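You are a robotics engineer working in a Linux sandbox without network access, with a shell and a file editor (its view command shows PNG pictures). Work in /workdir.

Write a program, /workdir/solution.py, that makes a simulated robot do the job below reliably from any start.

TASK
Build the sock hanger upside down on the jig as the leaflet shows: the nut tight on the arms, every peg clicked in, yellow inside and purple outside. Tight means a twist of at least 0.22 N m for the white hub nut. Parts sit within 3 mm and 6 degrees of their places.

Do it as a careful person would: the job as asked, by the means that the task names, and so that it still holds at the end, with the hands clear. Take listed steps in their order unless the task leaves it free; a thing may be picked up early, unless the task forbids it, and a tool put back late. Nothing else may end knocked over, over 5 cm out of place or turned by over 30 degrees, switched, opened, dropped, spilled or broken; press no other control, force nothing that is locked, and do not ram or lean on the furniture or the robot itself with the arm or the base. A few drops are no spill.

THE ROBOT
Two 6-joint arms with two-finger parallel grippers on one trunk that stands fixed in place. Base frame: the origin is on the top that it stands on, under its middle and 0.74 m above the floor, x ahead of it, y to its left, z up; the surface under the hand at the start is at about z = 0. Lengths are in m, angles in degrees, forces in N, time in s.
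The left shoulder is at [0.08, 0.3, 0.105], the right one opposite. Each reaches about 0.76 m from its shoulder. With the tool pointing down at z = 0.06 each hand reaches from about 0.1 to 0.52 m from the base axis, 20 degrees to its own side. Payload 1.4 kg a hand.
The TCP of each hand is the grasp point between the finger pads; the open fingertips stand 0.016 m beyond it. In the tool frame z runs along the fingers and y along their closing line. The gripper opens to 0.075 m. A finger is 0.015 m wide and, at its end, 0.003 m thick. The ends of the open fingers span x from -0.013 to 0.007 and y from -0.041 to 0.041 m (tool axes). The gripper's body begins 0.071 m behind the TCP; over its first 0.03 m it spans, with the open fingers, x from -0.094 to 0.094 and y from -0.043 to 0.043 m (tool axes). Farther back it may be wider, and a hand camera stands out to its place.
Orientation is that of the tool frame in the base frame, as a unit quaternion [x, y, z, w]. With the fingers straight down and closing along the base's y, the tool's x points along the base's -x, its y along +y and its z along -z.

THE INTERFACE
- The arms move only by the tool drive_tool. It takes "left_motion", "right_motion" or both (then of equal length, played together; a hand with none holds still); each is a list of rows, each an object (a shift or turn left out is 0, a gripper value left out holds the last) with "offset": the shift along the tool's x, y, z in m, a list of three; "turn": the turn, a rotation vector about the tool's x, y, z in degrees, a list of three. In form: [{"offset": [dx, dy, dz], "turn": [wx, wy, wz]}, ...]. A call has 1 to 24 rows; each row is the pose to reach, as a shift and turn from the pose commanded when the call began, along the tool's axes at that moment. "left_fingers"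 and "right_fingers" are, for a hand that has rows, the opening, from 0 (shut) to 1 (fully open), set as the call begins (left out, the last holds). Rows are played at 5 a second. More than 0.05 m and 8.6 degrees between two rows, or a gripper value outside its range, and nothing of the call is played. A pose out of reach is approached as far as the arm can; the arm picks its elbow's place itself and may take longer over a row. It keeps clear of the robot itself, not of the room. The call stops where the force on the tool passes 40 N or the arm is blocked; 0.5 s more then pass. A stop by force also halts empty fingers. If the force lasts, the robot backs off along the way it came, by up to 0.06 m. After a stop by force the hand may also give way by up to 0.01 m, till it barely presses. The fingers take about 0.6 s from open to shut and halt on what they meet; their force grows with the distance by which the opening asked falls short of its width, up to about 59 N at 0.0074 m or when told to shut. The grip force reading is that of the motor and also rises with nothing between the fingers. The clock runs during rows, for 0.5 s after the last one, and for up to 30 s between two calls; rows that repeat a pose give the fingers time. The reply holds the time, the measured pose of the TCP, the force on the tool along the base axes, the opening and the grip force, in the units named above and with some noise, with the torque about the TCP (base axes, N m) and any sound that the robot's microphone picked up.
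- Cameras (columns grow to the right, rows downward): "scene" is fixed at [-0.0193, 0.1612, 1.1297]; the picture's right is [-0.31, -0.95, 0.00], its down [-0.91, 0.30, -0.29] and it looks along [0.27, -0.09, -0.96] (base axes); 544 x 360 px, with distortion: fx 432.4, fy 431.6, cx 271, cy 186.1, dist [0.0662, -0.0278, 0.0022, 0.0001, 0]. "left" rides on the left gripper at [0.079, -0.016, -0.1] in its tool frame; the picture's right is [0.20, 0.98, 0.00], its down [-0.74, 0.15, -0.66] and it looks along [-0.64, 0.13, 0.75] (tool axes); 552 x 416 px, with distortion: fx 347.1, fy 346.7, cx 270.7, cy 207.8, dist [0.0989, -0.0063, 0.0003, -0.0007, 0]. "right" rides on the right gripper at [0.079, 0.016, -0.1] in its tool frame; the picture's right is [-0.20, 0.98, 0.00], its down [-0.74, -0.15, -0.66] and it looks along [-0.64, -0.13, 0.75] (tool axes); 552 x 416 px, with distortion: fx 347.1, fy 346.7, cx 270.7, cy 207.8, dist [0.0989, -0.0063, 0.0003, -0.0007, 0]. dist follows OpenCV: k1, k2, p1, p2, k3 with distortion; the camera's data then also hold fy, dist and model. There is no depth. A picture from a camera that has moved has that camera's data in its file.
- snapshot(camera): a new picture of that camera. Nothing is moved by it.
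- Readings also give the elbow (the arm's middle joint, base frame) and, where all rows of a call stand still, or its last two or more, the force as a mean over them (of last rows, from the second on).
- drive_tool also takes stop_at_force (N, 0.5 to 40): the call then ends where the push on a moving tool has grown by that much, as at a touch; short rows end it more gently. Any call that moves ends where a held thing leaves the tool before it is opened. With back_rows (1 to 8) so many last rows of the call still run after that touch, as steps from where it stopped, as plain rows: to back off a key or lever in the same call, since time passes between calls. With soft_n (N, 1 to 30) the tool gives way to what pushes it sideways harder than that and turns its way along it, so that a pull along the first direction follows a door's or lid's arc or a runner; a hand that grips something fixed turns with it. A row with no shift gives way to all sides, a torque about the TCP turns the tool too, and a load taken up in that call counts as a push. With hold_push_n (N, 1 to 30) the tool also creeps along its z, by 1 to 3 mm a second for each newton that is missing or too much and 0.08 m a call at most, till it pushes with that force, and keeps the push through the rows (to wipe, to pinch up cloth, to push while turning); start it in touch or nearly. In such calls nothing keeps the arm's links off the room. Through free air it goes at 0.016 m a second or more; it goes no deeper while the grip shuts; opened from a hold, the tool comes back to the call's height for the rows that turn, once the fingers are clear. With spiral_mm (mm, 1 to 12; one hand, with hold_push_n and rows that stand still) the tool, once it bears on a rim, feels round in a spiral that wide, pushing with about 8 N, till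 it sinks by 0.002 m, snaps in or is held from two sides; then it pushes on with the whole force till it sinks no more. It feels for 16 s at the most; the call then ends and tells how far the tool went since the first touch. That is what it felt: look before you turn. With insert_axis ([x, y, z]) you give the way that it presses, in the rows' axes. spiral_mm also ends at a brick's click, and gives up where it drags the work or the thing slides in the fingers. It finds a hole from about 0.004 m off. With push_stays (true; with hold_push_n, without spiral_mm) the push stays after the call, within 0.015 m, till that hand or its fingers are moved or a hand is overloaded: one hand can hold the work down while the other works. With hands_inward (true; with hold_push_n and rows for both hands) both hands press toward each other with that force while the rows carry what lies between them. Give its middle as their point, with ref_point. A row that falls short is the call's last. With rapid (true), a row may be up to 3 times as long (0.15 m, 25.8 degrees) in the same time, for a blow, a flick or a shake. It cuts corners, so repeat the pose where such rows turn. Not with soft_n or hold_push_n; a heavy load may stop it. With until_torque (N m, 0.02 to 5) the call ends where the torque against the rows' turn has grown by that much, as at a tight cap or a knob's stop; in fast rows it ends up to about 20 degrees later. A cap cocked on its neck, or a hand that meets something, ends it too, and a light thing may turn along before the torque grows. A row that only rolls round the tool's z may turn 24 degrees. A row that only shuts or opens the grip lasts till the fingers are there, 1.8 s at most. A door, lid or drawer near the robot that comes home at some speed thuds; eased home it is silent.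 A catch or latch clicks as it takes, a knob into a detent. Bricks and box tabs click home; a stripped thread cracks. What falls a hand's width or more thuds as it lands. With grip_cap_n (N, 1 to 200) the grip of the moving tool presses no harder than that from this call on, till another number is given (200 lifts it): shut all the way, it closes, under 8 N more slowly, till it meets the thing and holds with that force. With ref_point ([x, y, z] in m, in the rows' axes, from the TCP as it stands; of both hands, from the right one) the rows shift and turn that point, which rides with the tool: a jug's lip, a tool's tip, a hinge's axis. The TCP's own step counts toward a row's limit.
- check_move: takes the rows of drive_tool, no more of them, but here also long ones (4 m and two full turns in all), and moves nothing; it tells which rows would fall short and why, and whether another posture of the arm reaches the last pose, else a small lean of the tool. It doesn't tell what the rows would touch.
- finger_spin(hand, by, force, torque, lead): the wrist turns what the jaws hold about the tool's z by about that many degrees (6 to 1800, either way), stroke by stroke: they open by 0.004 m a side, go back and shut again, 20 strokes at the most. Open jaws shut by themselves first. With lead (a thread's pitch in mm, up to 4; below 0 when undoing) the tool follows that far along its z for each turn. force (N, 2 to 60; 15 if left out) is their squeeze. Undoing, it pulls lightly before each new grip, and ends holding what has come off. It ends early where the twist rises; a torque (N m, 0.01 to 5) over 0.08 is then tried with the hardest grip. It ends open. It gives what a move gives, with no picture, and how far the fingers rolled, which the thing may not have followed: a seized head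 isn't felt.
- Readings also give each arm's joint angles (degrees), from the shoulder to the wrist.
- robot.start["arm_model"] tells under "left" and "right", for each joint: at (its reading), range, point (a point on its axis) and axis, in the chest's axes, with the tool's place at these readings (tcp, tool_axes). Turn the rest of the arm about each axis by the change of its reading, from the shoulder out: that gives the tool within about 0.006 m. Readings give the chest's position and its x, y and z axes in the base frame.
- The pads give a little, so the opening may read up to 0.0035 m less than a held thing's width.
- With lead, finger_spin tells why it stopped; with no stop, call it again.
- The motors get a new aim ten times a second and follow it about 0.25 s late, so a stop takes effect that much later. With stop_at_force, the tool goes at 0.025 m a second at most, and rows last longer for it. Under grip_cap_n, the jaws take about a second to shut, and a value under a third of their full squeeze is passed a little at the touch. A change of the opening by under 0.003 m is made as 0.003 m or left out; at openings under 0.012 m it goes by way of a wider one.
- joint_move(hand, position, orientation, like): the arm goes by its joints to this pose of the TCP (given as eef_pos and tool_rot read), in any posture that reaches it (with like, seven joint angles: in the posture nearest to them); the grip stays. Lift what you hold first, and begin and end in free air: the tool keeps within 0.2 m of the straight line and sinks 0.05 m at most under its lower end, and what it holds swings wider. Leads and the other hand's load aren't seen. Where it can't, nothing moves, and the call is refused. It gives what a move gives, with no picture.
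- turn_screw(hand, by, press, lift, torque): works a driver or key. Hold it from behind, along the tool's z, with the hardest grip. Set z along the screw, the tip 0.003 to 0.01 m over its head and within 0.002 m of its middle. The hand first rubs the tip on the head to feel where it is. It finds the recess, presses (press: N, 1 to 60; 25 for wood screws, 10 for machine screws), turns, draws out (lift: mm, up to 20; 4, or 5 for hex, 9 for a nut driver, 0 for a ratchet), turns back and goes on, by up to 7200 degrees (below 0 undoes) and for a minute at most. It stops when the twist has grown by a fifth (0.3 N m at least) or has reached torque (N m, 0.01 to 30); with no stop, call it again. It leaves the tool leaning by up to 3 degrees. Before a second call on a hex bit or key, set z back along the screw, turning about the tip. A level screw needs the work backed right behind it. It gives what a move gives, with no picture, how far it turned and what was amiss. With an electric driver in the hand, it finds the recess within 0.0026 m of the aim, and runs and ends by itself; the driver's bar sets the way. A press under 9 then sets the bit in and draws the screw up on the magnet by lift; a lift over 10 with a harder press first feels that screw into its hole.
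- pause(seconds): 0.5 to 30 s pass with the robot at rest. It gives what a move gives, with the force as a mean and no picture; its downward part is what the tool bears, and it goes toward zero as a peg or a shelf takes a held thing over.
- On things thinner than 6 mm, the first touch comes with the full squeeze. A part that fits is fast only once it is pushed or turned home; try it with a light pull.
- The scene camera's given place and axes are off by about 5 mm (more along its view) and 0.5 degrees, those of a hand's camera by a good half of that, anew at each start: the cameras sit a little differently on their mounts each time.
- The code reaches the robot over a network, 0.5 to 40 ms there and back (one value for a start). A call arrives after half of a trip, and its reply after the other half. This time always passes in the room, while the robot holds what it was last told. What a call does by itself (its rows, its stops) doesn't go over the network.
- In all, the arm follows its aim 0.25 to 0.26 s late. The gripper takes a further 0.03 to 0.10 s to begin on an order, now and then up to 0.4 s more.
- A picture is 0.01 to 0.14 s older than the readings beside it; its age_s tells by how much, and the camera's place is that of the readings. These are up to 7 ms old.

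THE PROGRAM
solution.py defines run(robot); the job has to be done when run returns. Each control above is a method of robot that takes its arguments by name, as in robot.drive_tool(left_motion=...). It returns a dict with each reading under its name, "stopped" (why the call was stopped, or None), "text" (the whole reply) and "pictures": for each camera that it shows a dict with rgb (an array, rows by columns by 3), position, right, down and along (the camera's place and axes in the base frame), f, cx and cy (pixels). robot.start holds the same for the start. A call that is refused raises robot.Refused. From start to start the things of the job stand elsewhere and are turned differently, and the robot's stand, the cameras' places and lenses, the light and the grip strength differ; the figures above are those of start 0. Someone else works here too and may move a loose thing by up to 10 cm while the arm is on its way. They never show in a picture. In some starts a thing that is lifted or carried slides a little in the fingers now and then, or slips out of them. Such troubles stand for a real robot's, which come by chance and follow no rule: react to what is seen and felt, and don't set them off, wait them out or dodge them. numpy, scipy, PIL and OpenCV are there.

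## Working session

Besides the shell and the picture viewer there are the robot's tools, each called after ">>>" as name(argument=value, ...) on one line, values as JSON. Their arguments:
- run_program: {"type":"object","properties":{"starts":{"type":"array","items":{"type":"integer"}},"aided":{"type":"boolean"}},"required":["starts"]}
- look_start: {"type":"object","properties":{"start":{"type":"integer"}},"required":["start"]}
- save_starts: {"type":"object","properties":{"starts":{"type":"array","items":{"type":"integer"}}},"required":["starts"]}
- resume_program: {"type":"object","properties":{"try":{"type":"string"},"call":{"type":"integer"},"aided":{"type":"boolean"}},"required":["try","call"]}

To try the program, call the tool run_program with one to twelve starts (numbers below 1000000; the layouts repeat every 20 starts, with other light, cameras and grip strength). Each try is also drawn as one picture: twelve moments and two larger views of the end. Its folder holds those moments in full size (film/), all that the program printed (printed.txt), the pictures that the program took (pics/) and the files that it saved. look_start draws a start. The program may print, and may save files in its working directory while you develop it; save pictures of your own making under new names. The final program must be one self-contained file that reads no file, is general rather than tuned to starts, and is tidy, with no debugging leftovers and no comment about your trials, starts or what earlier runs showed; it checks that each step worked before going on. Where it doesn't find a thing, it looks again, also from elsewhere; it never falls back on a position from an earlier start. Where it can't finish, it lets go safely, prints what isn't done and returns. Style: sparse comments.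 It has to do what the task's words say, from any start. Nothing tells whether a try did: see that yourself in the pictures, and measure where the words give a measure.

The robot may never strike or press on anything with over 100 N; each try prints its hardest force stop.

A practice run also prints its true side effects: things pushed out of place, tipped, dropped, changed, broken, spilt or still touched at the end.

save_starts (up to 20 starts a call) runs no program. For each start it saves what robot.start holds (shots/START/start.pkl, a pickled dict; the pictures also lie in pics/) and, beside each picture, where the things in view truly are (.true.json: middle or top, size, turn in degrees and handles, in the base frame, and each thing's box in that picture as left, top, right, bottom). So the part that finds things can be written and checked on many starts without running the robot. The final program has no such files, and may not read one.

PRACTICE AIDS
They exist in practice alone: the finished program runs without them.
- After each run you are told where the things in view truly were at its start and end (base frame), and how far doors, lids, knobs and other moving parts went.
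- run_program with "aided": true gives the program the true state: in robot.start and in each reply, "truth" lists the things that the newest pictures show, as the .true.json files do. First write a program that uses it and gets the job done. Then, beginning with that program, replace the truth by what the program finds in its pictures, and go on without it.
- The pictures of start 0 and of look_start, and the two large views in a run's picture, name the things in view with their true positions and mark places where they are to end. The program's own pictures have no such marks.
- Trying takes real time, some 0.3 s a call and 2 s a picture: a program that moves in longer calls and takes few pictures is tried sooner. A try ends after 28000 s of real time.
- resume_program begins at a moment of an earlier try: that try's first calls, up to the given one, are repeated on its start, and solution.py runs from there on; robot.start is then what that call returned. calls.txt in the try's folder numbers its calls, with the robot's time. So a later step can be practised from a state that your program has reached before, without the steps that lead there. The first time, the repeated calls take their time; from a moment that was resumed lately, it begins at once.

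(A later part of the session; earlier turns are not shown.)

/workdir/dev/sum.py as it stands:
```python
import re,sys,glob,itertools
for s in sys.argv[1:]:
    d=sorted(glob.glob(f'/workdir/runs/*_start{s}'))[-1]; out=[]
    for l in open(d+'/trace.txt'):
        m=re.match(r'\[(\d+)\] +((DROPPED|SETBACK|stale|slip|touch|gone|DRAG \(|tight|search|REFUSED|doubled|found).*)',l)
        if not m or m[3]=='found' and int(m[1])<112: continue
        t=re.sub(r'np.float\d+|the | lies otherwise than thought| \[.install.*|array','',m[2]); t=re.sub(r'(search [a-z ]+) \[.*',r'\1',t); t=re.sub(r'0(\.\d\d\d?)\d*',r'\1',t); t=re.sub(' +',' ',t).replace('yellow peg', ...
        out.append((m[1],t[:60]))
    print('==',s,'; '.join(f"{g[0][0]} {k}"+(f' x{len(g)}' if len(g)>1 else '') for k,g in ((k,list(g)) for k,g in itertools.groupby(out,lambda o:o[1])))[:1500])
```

```bash
cd /workdir && wc -l src/*.py && python3 dev/sum.py 200 202 204 208 213 219 2>&1 | tail -60
```

```text
   193 src/kin.py
   116 src/look.py
    90 src/models.py
   358 src/motion.py
   366 src/plan.py
   132 src/shape.py
   546 src/task.py
   198 src/vision.py
   771 src/world.py
  2770 total
== 200 114 gone pur .114; 114 found pur [ 0.3 -.33 .02]; 120 stale hub x2; 148 DROPPED 21 22 [.340, .039, .165] 0; 148 ! hub slipped out; 148 search hub x4; 162 found nut [0.5 .05 .01]; 162 search hub x8; 192 ! hub was not found []; 192 search hub x12; 238 ! hub was not found []; 238 search hub x12; 284 ! hub was not found []; 284 search hub x12; 332 ! hub was not found []; 332 search hub x12; 378 ! hub was not found []; 378 search hub x12; 432 ! hub was not found []; 432 search hub x12; 484 ! hub was not found []; 484 search hub x12; 527 ! hub was not found []
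== 202 118 stale hub; 135 DROPPED 11 11 [.386, -.000, .176] 0; 135 ! hub slipped out; 135 search hub x3; 145 found hub [ .39 -0. .06]; 155 stale hub x2; 182 slip .438 .688 ((.005), .233); 183 DROPPED 1 2 [.385, -.007, .184] 0; 183 ! hub slipped out; 183 search hub x5; 205 found hub [ .39 -0. .06]
== 204 126 DROPPED 17 21 [.399, .022, .160] 0; 126 ! hub slipped out; 126 search hub x3; 136 found hub [.41 .04 .11]; 153 DROPPED 3 24 [.422, -.013, .201] 0; 153 ! hub slipped out; 153 search hub x12; 196 found hub [ .41 -.13 .03]; 211 ! no clear way x2
== 208 129 DROPPED 16 22 [.408, -.070, .150] 0; 129 ! hub slipped out; 129 search hub x5; 146 gone pur 0.0; 146 found hub [ .42 -.09 .04]; 149 gone pur .220; 149 found pur [ .34 -.16 .02]; 149 stale hub; 169 DROPPED 5 18 [.396, -.054, .139] 0; 169 ! hub slipped out; 169 search hub; 173 found hub [ .39 -.04 .04]
== 213 90 gone arm 0.0
== 219 110 search hub; 113 found hub [ .53 -.22 .06]; 113 found nut [ .67 -.25 .01]; 116 stale hub; 133 DROPPED 3 11 [.511, -.190, .168] 0; 133 ! hub slipped out; 133 search hub x7; 159 found hub [ .56 -.21 .04]; 172 stale hub; 172 search hub; 175 found hub [ .56 -.21 .04]; 194 DROPPED 14 21 [.247, -.102, .156] 0; 194 ! hub slipped out; 194 search hub x2; 201 found hub [ .18 -0.1 .04]
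```

```bash
cd /workdir && cat src/task.py
```

```text
# ----------------------------------------------------------------- the job

GRIP_PLAY = spread(0.6, 0.3, 0.6, 0.5, 2, 0.5)
SEAT_PLAY = {HUB: spread(0.4, 0.4, 0.1, 0.2, 0.2, 1), ARM: spread(0.4, 0.4, 0.1, 0.4, 0.2, 1.5),
             NUT: spread(0.3, 0.3, 3, 1, 1, 1), PEG: spread(0.3, 0.3, 0.2, 1, 1, 3)}
RELEASE_PLAY = spread(0.7, 0.7, 1.2, 0.4, 1.5, 2)
SWING = spread(0.1, 0.1, 0, 0, 0, 1.2)
ENTERED = {HUB: 0.004, ARM: 0.0028, NUT: 0.007, PEG: 0.0025}
MOUTH = 0.003, 0.0086  # how high a peg stands that is in its hole but not clicked in
TAPS = [0 * UP] * 2 + [0.002 * direction(yaw) for yaw in (0, 180, 60, 240, 120, 300)]
DRAG_FORCE, CLICK_FORCES = 3, np.arange(3, 34, 1.5).reshape(-1, 3)
NUT_START, PITCH, NUT_GAPE = 0.027, 0.002, 0.046
TIGHT = 0.5  # N m as read, which includes up to 0.15 of joint friction
FULL_GRIP, LIGHT_GRIP = 200, 14
STRAIGHT, HUB_PLAY = 0.6, 1.5


class Builder:
    def __init__(self, robot):
        self.world = World(Belief())
        self.hands = left, right = [Hand(robot, self.world, side) for side in SIDE]
        left.other, right.other = right, left
        self.lookout = Lookout(self.world, self.hands)
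        self.look, self.sight = self.lookout.look, self.lookout.sight
        self.tight = False

    def approach(self, part, hand, grasp):
        """Bring the open fingers up to a part, and return the pose at which they are to shut."""
        planned = part.pose

        def tool(back):
            if not part.known or differ(part.pose, planned, 0.008, 6):
                raise Stale(f"the {part} lies otherwise than thought")
            return part.pose @ grasp.entry @ pose(None, (0, 0, -back))

        if not (part.parent or self.sight(part, [hand])):
            self.world.lose(part)
        hand.travel(tool(STANDOFF), grasp.opening)
        try:
            self.look(hand)
            hand.settle(tool(0.018), 0.0015)
            self.look(hand)
            return tool(0)
        except Setback:
            hand.back_off()
            raise

    def pick(self, part, hand, grasp):
        goal, rise = self.approach(part, hand, grasp), self.world.sunk(part) + HOVER
        width = grasp.opening
        try:
            hand.slide(goal, 0.005)
            hand.settle(goal, 0.002)
            if gap(hand.pose, goal)[0] > 0.005:
                raise Setback(f"the fingers did not get round the {part}")
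            with contextlib.suppress(Setback):
                hand.set_fingers(grasp.width + 0.004)
            before = hand.pose
            width = hand.set_fingers(0.0, rows=4, grip_cap_n=FULL_GRIP)
            note("gripped", part, width, grasp.width, gap(hand.pose, goal))  # DEV
            if not -0.004 < width - grasp.width < 0.002:
                raise Setback(f"the grip on the {part} failed")
        except Setback:
            hand.set_fingers(grasp.opening)
            part.unsettle(4)
            hand.back_off()
            if width < 0.002:
                self.world.lose(part)
            raise
        self.world.former_places.append(part.centre)
        part.hand_to(hand)
        slip = part.local @ grasp.tool
        slip = pose(rotation(rotvec(slip[:3, :3]) * (0, 1, 0)), slip[:3, 3] * (1, 0, 1))
        part.local = slip @ inv(grasp.tool)
        dragged = np.r_[(inv(before) @ hand.pose)[:3, 3], 0, 0, 0]
        part.loosen(GRIP_PLAY + np.outer(dragged, dragged) / 2, hand.pose)
        if grasp.entry is not grasp.tool:
            part.put(hand.pose @ inv(grasp.tool), SLIP + 4 * GRIP_PLAY, hand.pose, hand)
        hand.load = part
        part.held_in = hand.picture() if part.kind is PEG and grasp.entry is grasp.tool else None
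        hand.slide(shifted(hand.pose, UP * rise), 0.005)
        # A peg's outline is easily mistaken among the others, so it is measured over its seat.
        if not part.held_in:
            self.look(hand)
        elif (view := hand.picture()).repeats(part.held_in, part):
            part.held_in = view

    def drag(self, part, hand, start, end):
        """Press on a part with the shut fingertips and draw it along the table."""
        planned = part.pose
        hand.travel(shifted(start, 0.02 * UP), 0.0)
        self.look(hand)
        if not part.known or gap(part.pose, planned)[0] > 0.008:
            raise Stale(f"the {part} lies otherwise than thought")
        moved = apply(part.pose @ inv(planned), start[:3, 3]) - start[:3, 3]
        start, end = shifted(start, moved), shifted(end, moved)
        hand.settle(shifted(start, 0.008 * UP), 0.0015)
        shares = np.r_[[0] * 5, np.arange(0, 1, 0.005 / gap(start, end)[0]), [1] * 5]
        forces = DRAG_FORCE * np.interp(range(len(shares)), np.r_[0, 4, -4, -1] % len(shares),
                                        (0, 1, 1, 0))
        try:
            hand.push([between(start, end, share) for share in shares],
                      apply(hand.pose, TIP), forces)
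        finally:
            part.lay(shifted(part.pose, (hand.pose - start)[:3, 3] * (1, 1, 0)), 10, 15)
            self.world.lose(part)
            hand.slide(shifted(hand.pose, 0.02 * UP))
        self.look(hand)

    def hover(self, part, hand, seat):
        """Hold the part over its seat, high enough for the camera to see how it is held."""
        room = Room(hand)
        tools = [shifted(seat.pose, UP * (seat.depth + HOVER * k)) @ inv(part.local)
                 for k in range(1, 7)]
        hand.travel(min(tools, key=lambda T: (
            self.world.obscured(hand, T) + 3 * T[2, 3] + (room.pose_clearance(T) < 0.002))))
        self.watch(hand, seat)

    def insert(self, part, hand, seat):
        """Lower the part into its seat; where it lands on the rim, try again close by."""
        def tool(height):
            if differ(part.local, grip, 0.015, 15):
                raise Stale(f"the {part} has slid in the fingers")
            return shifted(seat.pose, aside + height * UP) @ inv(part.local)

        def miss():
            return part.pose[:3, 3] - seat.pose[:3, 3]

        grip, clicks, presses, last = part.local, seat.clicks, [5, 6, 7], np.inf
        hand.sounds = ""
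        for tap, aside in enumerate(TAPS @ about(UP, heading(hand.pose[:3, 0])).T):
            hand.slide(tool(seat.depth + 0.005), 0.005)
            if tap % 3 == 2:
                part.held_in = None
            self.watch(hand, seat)
            hand.settle(tool(seat.depth + 0.004), 0.0006 if seat.depth else 0.002)
            for aim in np.arange(miss()[2] - 0.015, -0.015, -0.015).clip(0):
                hand.slide(tool(aim), 0.003)
                if miss()[2] > aim + 0.005:
                    break
            if not seat.depth:
                return True
            hand.push(tool(max(miss()[2] - 0.005, 0)), part.pose[:3, 3],
                      [2.5] * (len(SHAKE) - 2) + [1, 1], shake=True)
            self.watch(hand, seat)
            note("down", aside * 1000, miss() * 1000)  # DEV
            height = miss()[2]
            on_rim = height > seat.depth or abs(height - last) < 0.0004
            if clicks and MOUTH[0] < height < MOUTH[1] and math.hypot(*miss()[:2]) < 0.004:
                self.click(hand, shifted(tool(0), (miss() - aside) * (1, 1, 0)), presses.pop(0))
                on_rim = True
            if "snap" in hand.sounds if clicks else height < ENTERED[part.kind]:
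                return True
            if part.kind is PEG and on_rim and 0.001 < abs(seat.depth - miss()[2]) < 0.009:
                self.world.touch(part, seat.holder, seat.depth - miss()[2])
            if not presses or height < -0.003:
                break
            last = miss()[2]
            hand.slide(shifted(hand.pose, UP * max(seat.depth + 0.004 - last, 0.003)), 0.005)
        return False

    def watch(self, hand, seat):
        """Look at a seat, bearing in mind that a mounted arm swings at a touch."""
        if seat.holder.kind is ARM:
            seat.holder.loosen(SWING)
        return self.look(hand)

    def click(self, hand, T, stages):
        """Press the held peg ever harder until it snaps in."""
        peg = hand.load
        with contextlib.suppress(Setback):
            for forces in CLICK_FORCES[:stages]:
                hand.push(T, peg.pose[:3, 3], forces)
                if "snap" in hand.sounds or hand.thrust() > 30:
                    break
            top = forces[-1]
            hand.push(T, peg.pose[:3, 3], [top + 1, *np.linspace(top + 2, 1, 7), 1])
        if hand.thrust() > 7:
            hand.relax()
        note("click", forces[-1], hand.sounds.count("snap"))  # DEV

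    def set_down(self, part, hand, seat):
        grip = part.local
        self.hover(part, hand, seat)
        if differ(part.local, grip, 0.004, 4):
            raise Stale(f"the {part} has slid in the fingers")
        try:
            if not self.insert(part, hand, seat):
                raise Setback(f"the {part} does not go in")
        except Setback:
            if hand.load:
                part.loosen(SLIP / 4, hand.pose)
                rise = seat.depth + HOVER + seat.pose[2, 3] - part.pose[2, 3]
                hand.slide(shifted(hand.pose, UP * max(rise, 0.005)), 0.005)
            seat.holder.unsettle(1.0)
            hand.doubt(0.03)
            raise
        hand.load = part.held_in = None
        part.hand_to(seat.holder)
        if seat.depth:
            part.loosen(RELEASE_PLAY)
        else:
            part.lay(seat.pose, 4, 5)
        if part.kind is PEG and seat.depth:
            self.seat(part, seat)
        opening = hand.posture.opening + LET_GO
        if not seat.steady:
            self.topple(part, hand)
        hand.set_fingers(opening)
        hand.back_off()
        view = self.watch(hand, seat)
        if seat.depth and part.kind is not PEG:
            self.confirm(part, seat, view)

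    def topple(self, part, hand):
        """Ease the grip on a part that stands on an edge, and draw it over towards the hand."""
        hand.push(hand.pose, hand.pose[:3, 3], [1, 2, 2.5])
        self.world.lose(part)
        hand.set_fingers(hand.posture.opening + LET_GO / 2)
        hand.slide(shifted(hand.pose, -0.025 * hand.pose[:3, 2] * (1, 1, 0)), 0.002)

    def seat(self, part, seat):
        part.put(seat.pose, SEAT_PLAY[part.kind], parent=seat.holder)
        part.seat = seat if seat.final else None

    def confirm(self, part, seat, view=None):
        """Count a part as mounted once it is seen to sit in its seat."""
        if not (view and part.seen_in is view or part.known and self.sight(part)):
            self.world.lose(part)
            raise Setback(f"the {part} is not in its place")
        shift, turn = gap(part.pose, seat.pose)[0], angle(part.pose[:3, 0], seat.pose[:3, 0])
        note("seated", part, (part.pose - seat.pose)[:3, 3] * 1000, turn)  # DEV
        if shift > ENTERED[part.kind] + 0.001 or turn > (2.5 if part.kind is ARM else 6):
            raise Setback(f"the {part} sits askew")
        self.seat(part, seat)

    def install(self, part, seats, shunned, failures):
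        """Bring a part to one of the seats, putting it down on the way as often as needed."""
        move = None
        for _ in range(14):
            self.lookout.search([part], 8)
            if not part.known:
                raise Setback(f"the {part} was not found")
            planner, last = Planner(self.hands, part, shunned), move
            stops = last.stops if last else []
            weary = planner.held and not last and failures in (2, 4, 6)
            move = (weary and planner.rest_at(planner.rests()) or planner.roll_over()
                    or planner.best(seats, stops) or planner.held and planner.unload(stops))
            if not move:
                self.make_reachable(part, planner, failures)
                continue
            note("move", part, move)  # DEV
            if planner.held and last and last.seat.final and not move.seat.final:
                shunned.append((last.hand, last.grasp))
            try:
                if planner.held:
                    self.set_down(part, move.hand, move.seat)
                else:
                    self.pick(part, move.hand, move.grasp)
            except Stale:
                note("stale", sys.exc_info()[1])  # DEV
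                continue
            except Setback:
                shunned.append((move.hand, move.grasp))
                raise
            if part.seat:
                return
        raise Setback(f"the {part} does not stay as it is put")

    def make_reachable(self, part, planner, failures):
        """Drag a part that can't be gripped; before it comes to that, see how it really lies."""
        drag = failures > 1 and not part.parent and planner.drag(0.05 * (failures < 4))
        note("drag", drag and ((drag.end - drag.start)[:3, 3], gap(drag.start, drag.end)[1], drag.cost))  # DEV
        if drag:
            with contextlib.suppress(Stale):
                self.drag(part, drag.hand, drag.start, drag.end)
            return
        part.clearest = 0.0
        if not (planner.held or self.sight(part)):
            self.world.lose(part)
        raise Setback(f"the {part} can't be reached")

    def fill(self, parts, places):
        """Fill each place, a list of equally good seats, with one of the parts."""
        world = self.world
        shunned, failures = {part: [] for part in parts}, dict.fromkeys(parts, 0)
        while free := [part for part in parts if not part.seat]:
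            empty = [place for place in places if not any(
                part.seat and gap(part.pose, place[0].pose)[0] < 0.01 for part in parts)]
            part, ready = free[0], [hand.load for hand in self.hands if hand.load]
            try:
                if not ready:
                    self.lookout.search(free, 3 if any(part.known for part in free) else 12)
                    rank = {part: failures[part] // 2 - (world.support(part.centre) > 0.05)
                            for part in free if part.known}
                    ready = [part for part in rank if rank[part] == min(rank.values())]
                if not ready:
                    raise Setback(f"the {part} was not found")
                part, seats = next_pair(self.hands, ready, empty)
                self.install(part, seats, shunned[part], failures[part])
            except Setback:
                note("setback", sys.exc_info()[1])  # DEV
                failures[part] += 1
                if failures[part] > 8:
                    raise

    def recheck(self, parts):
        """Look at the mounted parts once more; those that have left their seats count as loose."""
        for part in parts:
            seat, part.seat = part.seat, None
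            part.loosen(RELEASE_PLAY)
            with contextlib.suppress(Setback):
                self.confirm(part, seat)
        return all(part.seat for part in parts)

    def nut_height(self):
        return (inv(self.world.hub.pose) @ self.world.nut.pose)[2, 3]

    def about_stud(self, T, deg):
        """The pose T after it has been screwed down with the nut by so many degrees."""
        hub = self.world.hub.pose
        return shifted(spun(T, hub[:3, 2], -deg, hub[:3, 3]), -UP * PITCH * deg / 360)

    def swing(self, hand, start, first, last, push=0.0, **options):
        turns = np.linspace(first, last, int(abs(last - first) / 7) + 2)[1:]
        hand.push([self.about_stud(start, deg) for deg in turns], self.world.nut.centre,
                  [push] * len(turns), **options)

    def stroke_plan(self):
        """The hand, its grip on the nut and the sweep of the longest turning stroke."""
        world, options = self.world, []
        turns = np.arange(0, 720, 10)
        drop = self.nut_height() - ARM_HEIGHT / 1000
        for hand, lean in itertools.product(self.hands, range(-40, 41, 10)):
            room = Room(hand, [world.nut, world.hub])
            grasp = next(pinches((0, 0, 0), direction(90), -UP, [lean], 34.4, floor=8))
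            grips = [flat(0, 0, 0, -deg) @ grasp.tool for deg in turns[:36]]
            fine = [all(hand.solve(U)[1] > 4 for U in (T, T @ flat(0, 0, -STANDOFF, 0)))
                    and room.pose_clearance(shifted(T, -drop * UP), NUT_GAPE) > 0.002
                    for T in world.nut.pose @ grips] * 2
            for k, grip in enumerate(grips):
                sweep = min(10 * (fine[k:] + [False]).index(False) - 10, 165)
                options.append((sweep - 1.5 * abs(lean), hand, grip, sweep))
        _, hand, grip, sweep = max(options, key=lambda option: (option[3] > 20, option[0]))
        if sweep <= 20:
            raise Setback("the nut can't be reached for turning")
        return hand, grip, sweep

    def stroke(self, hand, start, sweep, firm):
        """Turn the nut until it resists; a firm stroke goes in small steps, up to full torque."""
        hand.set_fingers(0.0, rows=4, grip_cap_n=FULL_GRIP if firm else LIGHT_GRIP)
        if not firm:
            with contextlib.suppress(Setback):
                self.swing(hand, start, 0, sweep, 1.0, until_torque=0.12)
                return False
            return True
        deg, torques, tight = 0, np.zeros(1), False
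        while deg < sweep and not tight:
            deg += np.interp(torques[-1], (0.2, TIGHT), (3, 1))
            hand.push(self.about_stud(start, deg), self.world.nut.centre, [1, 1])
            torques = np.append(torques, hand.reply[f"{hand.side}_moment"][2])
            # A weak grip slips round the nut a little short of the full torque.
            tight = sum(torques >= TIGHT) >= 3 or sum(torques >= 0.8 * TIGHT) >= 12
        note("torques", torques)  # DEV
        hand.push(self.about_stud(start, deg - torques[-1] * 6), self.world.nut.centre, [1, 1])
        return tight

    def screw(self):
        """Run the nut down onto the arms and tighten it."""
        nut, firm = self.world.nut, False
        hand, grip, sweep = self.stroke_plan()
        hand.travel(nut.pose @ grip @ flat(0, 0, -STANDOFF, 0), NUT_GAPE)
        self.look(hand)
        for _ in range(8 + 3200 // sweep):
            start = nut.pose @ grip
            hand.slide(start, 0.005)
            hand.settle(start, 0.001)
            try:
                resisted = self.stroke(hand, start, sweep, firm)
            finally:
                hand.set_fingers(NUT_GAPE)
            self.swing(hand, start, wrap(heading(start[:3, 1]) - heading(hand.pose[:3, 1])), 0)
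            hand.resync()
            nut.loosen(spread(0.1, 0.1, 1.5, 0.3, 0.3, 0))
            self.look(hand)
            note("stroke", sweep, firm, resisted, self.nut_height())  # DEV
            if firm and resisted:
                break
            firm = resisted
        else:
            raise Setback("the nut does not come tight")
        hand.back_off()
        note("tight", self.nut_height())  # DEV
        if self.nut_height() > ARM_HEIGHT / 1000 + 0.002:
            raise Setback("the nut binds above the arms")
        self.tight = True

    def skew(self, part):
        """How many degrees the hub stands off its slot, or an arm's outer hole off its line."""
        turn = inv(part.seat.local) @ part.local if part.kind is ARM else pose(part.local[:3, :3])
        return wrap(heading(apply(turn, (PEG_HOLES["purple"] / 1000, 0, 0))), 60)

    def strays(self):
        """How far (mm) each outer hole lies off its line, by the hub and by the jig."""
        own = np.radians([self.skew(arm) for arm in self.world.arms]) * PEG_HOLES["purple"]
        shared = math.radians(self.skew(self.world.hub)) * (PIN_RADIUS + PEG_HOLES["purple"])
        return np.array([own, own + shared])

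    def gauge(self, arm):
        self.world.hub.loosen(SEAT_PLAY[HUB] / 10)
        arm.loosen(SWING)
        self.sight(arm)
        note("swung", self.skew(arm), self.skew(self.world.hub))  # DEV
        return self.skew(arm)

    def steer(self, peg, hub_skew, arm_skew):
        """Take an outer peg and swing it until the hub and its arm stand at these angles."""
        hub, arm = self.world.hub, peg.parent
        move = Planner(self.hands, peg).plan([Seat(peg, np.eye(4), 0.0, True)])
        if move is None:
            raise Setback("an outer peg can't be reached")
        hand, grasp = move.hand, move.grasp
        aim = self.approach(peg, hand, grasp)
        goal = spun(aim, UP, arm_skew - self.skew(arm), arm.pose[:3, 3])
        goal = spun(goal, UP, hub_skew - self.skew(hub), hub.pose[:3, 3])
        way = arm.pose[:3, 1] * np.sign(arm.pose[:3, 1] @ (goal - aim)[:3, 3])
        try:
            hand.slide(aim, 0.005)
            hand.settle(aim, 0.001)
            hand.set_fingers(0.0, rows=4, grip_cap_n=LIGHT_GRIP)
            for _ in range(8):
                left = way @ (goal - hand.pose)[:3, 3]
                if left < 0.0002:
                    break
                aim = pose(goal[:3, :3], aim[:3, 3] + way * np.clip(left, 0.001, 0.0025))
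                hand.trace([aim])
            hand.slide(hand.pose)
        finally:
            hub.loosen(SEAT_PLAY[HUB])
            hand.set_fingers(grasp.opening)
            hand.back_off()

    def straighten(self, pegs):
        """Swing the pegs' arms into line with the hub, aiming past it by what they spring back."""
        lead = 0.4
        for peg, attempt in itertools.product(pegs, range(3)):
            skew = self.skew(peg.parent)
            if abs(skew) > STRAIGHT + 0.15 * attempt:
                way = -np.sign(skew)  # the hub turns to the end of its play before the arm gives
                play = max(HUB_PLAY, way * self.skew(self.world.hub))
                with contextlib.suppress(Setback):
                    self.steer(peg, way * play, way * lead)
                    lead = np.clip(lead - 0.6 * way * self.gauge(peg.parent), 0, 1.5)

    def square(self, pegs):
        """Turn the whole star into line with the jig."""
        for peg in pegs[:3]:
            own, total = self.strays()
            if abs(total.min() + total.max()) < 1.2:
                break
            best = -math.degrees((own.min() + own.max()) / 2 / (PIN_RADIUS + PEG_HOLES["purple"]))
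            with contextlib.suppress(Setback):
                self.steer(peg, best, self.skew(peg.parent))
            self.gauge(peg.parent)

    def align(self):
        outer = [peg for peg in self.world.pegs if peg.colour == "purple"]
        for limit in (1.6, 2.0, 2.3, np.inf):
            for peg in outer:
                self.gauge(peg.parent)
            note("strays", self.strays().ravel())  # DEV
            if abs(self.strays()).max() < limit:
                break
            self.straighten(outer)
            self.square(sorted(outer, key=lambda peg: abs(self.skew(peg.parent))))

    def mount(self, parts, places):
        for _ in range(3):
            self.fill(parts, places)
            if self.recheck(parts):
                return
        self.fill(parts, places)

    def build(self):
        world = self.world
        self.lookout.survey()
        self.lookout.calibrate()
        # Tightening turns the hub to the end of its play, so it is set down halfway there.
        self.fill([world.hub], [[Seat(world.jig, flat(0, 0, JIG_TOP / 1000, yaw - 0.7), 0.058, True)
                                 for yaw in (0, 180)]])
        self.mount(world.arms, [
            [Seat(world.hub, flat(*direction(yaw) * PIN_RADIUS / 1000, yaw), 0.009, True)]
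            for yaw in range(0, 360, 60)])
        self.fill([world.nut], [[Seat(world.hub, flat(0, 0, NUT_START, yaw), 0.014, True)
                                 for yaw in range(0, 360, 15)]])
        note("mark")  # DEV
        for attempt in itertools.count(1):
            try:
                if not self.tight:
                    self.screw()
                break
            except Setback:
                note("setback", sys.exc_info()[1])  # DEV
                if attempt > 2:
                    raise
        for part in (world.hub, *world.arms):
            part.loosen(SEAT_PLAY[part.kind])
        for colour, x in PEG_HOLES.items():
            self.fill([peg for peg in world.pegs if peg.colour == colour], [
                [Seat(arm, flat(x / 1000, 0, ARM_HEIGHT / 1000, yaw), STEM / 1000, True)
                 for yaw in (0, 180)] for arm in world.arms])
        note("mark")  # DEV
        self.align()

    def withdraw(self):
        """Put down whatever is held and take the hands away."""
        for hand in self.hands * 3:
            with contextlib.suppress(Setback):
                if hand.load and (move := Planner(self.hands, hand.load).unload()):
                    self.set_down(hand.load, hand, move.seat)
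                hand.park()

    def undone(self):
        faults = [f"{part} not mounted" for part in self.world.parts if not part.seat]
        if self.tight:
            faults += ["arm out of line"] * sum(abs(self.strays()).max(0) > 3)
        else:
            faults.append("nut not tight")
        return [f"{faults.count(fault)} x {fault}" for fault in dict.fromkeys(faults)]


def run(robot):
    builder = Builder(robot)
    DEV["builder"] = builder  # DEV
    try:
        builder.build()
    except (Setback, ValueError) as trouble:
        print(f"Stopped: {trouble}.")
    finally:
        builder.withdraw()
    if undone := builder.undone():
        print(f"Not done: {', '.join(undone)}.")
    else:
        print(f"The sock hanger is built, true to {abs(builder.strays()).max():.1f} mm.")
```

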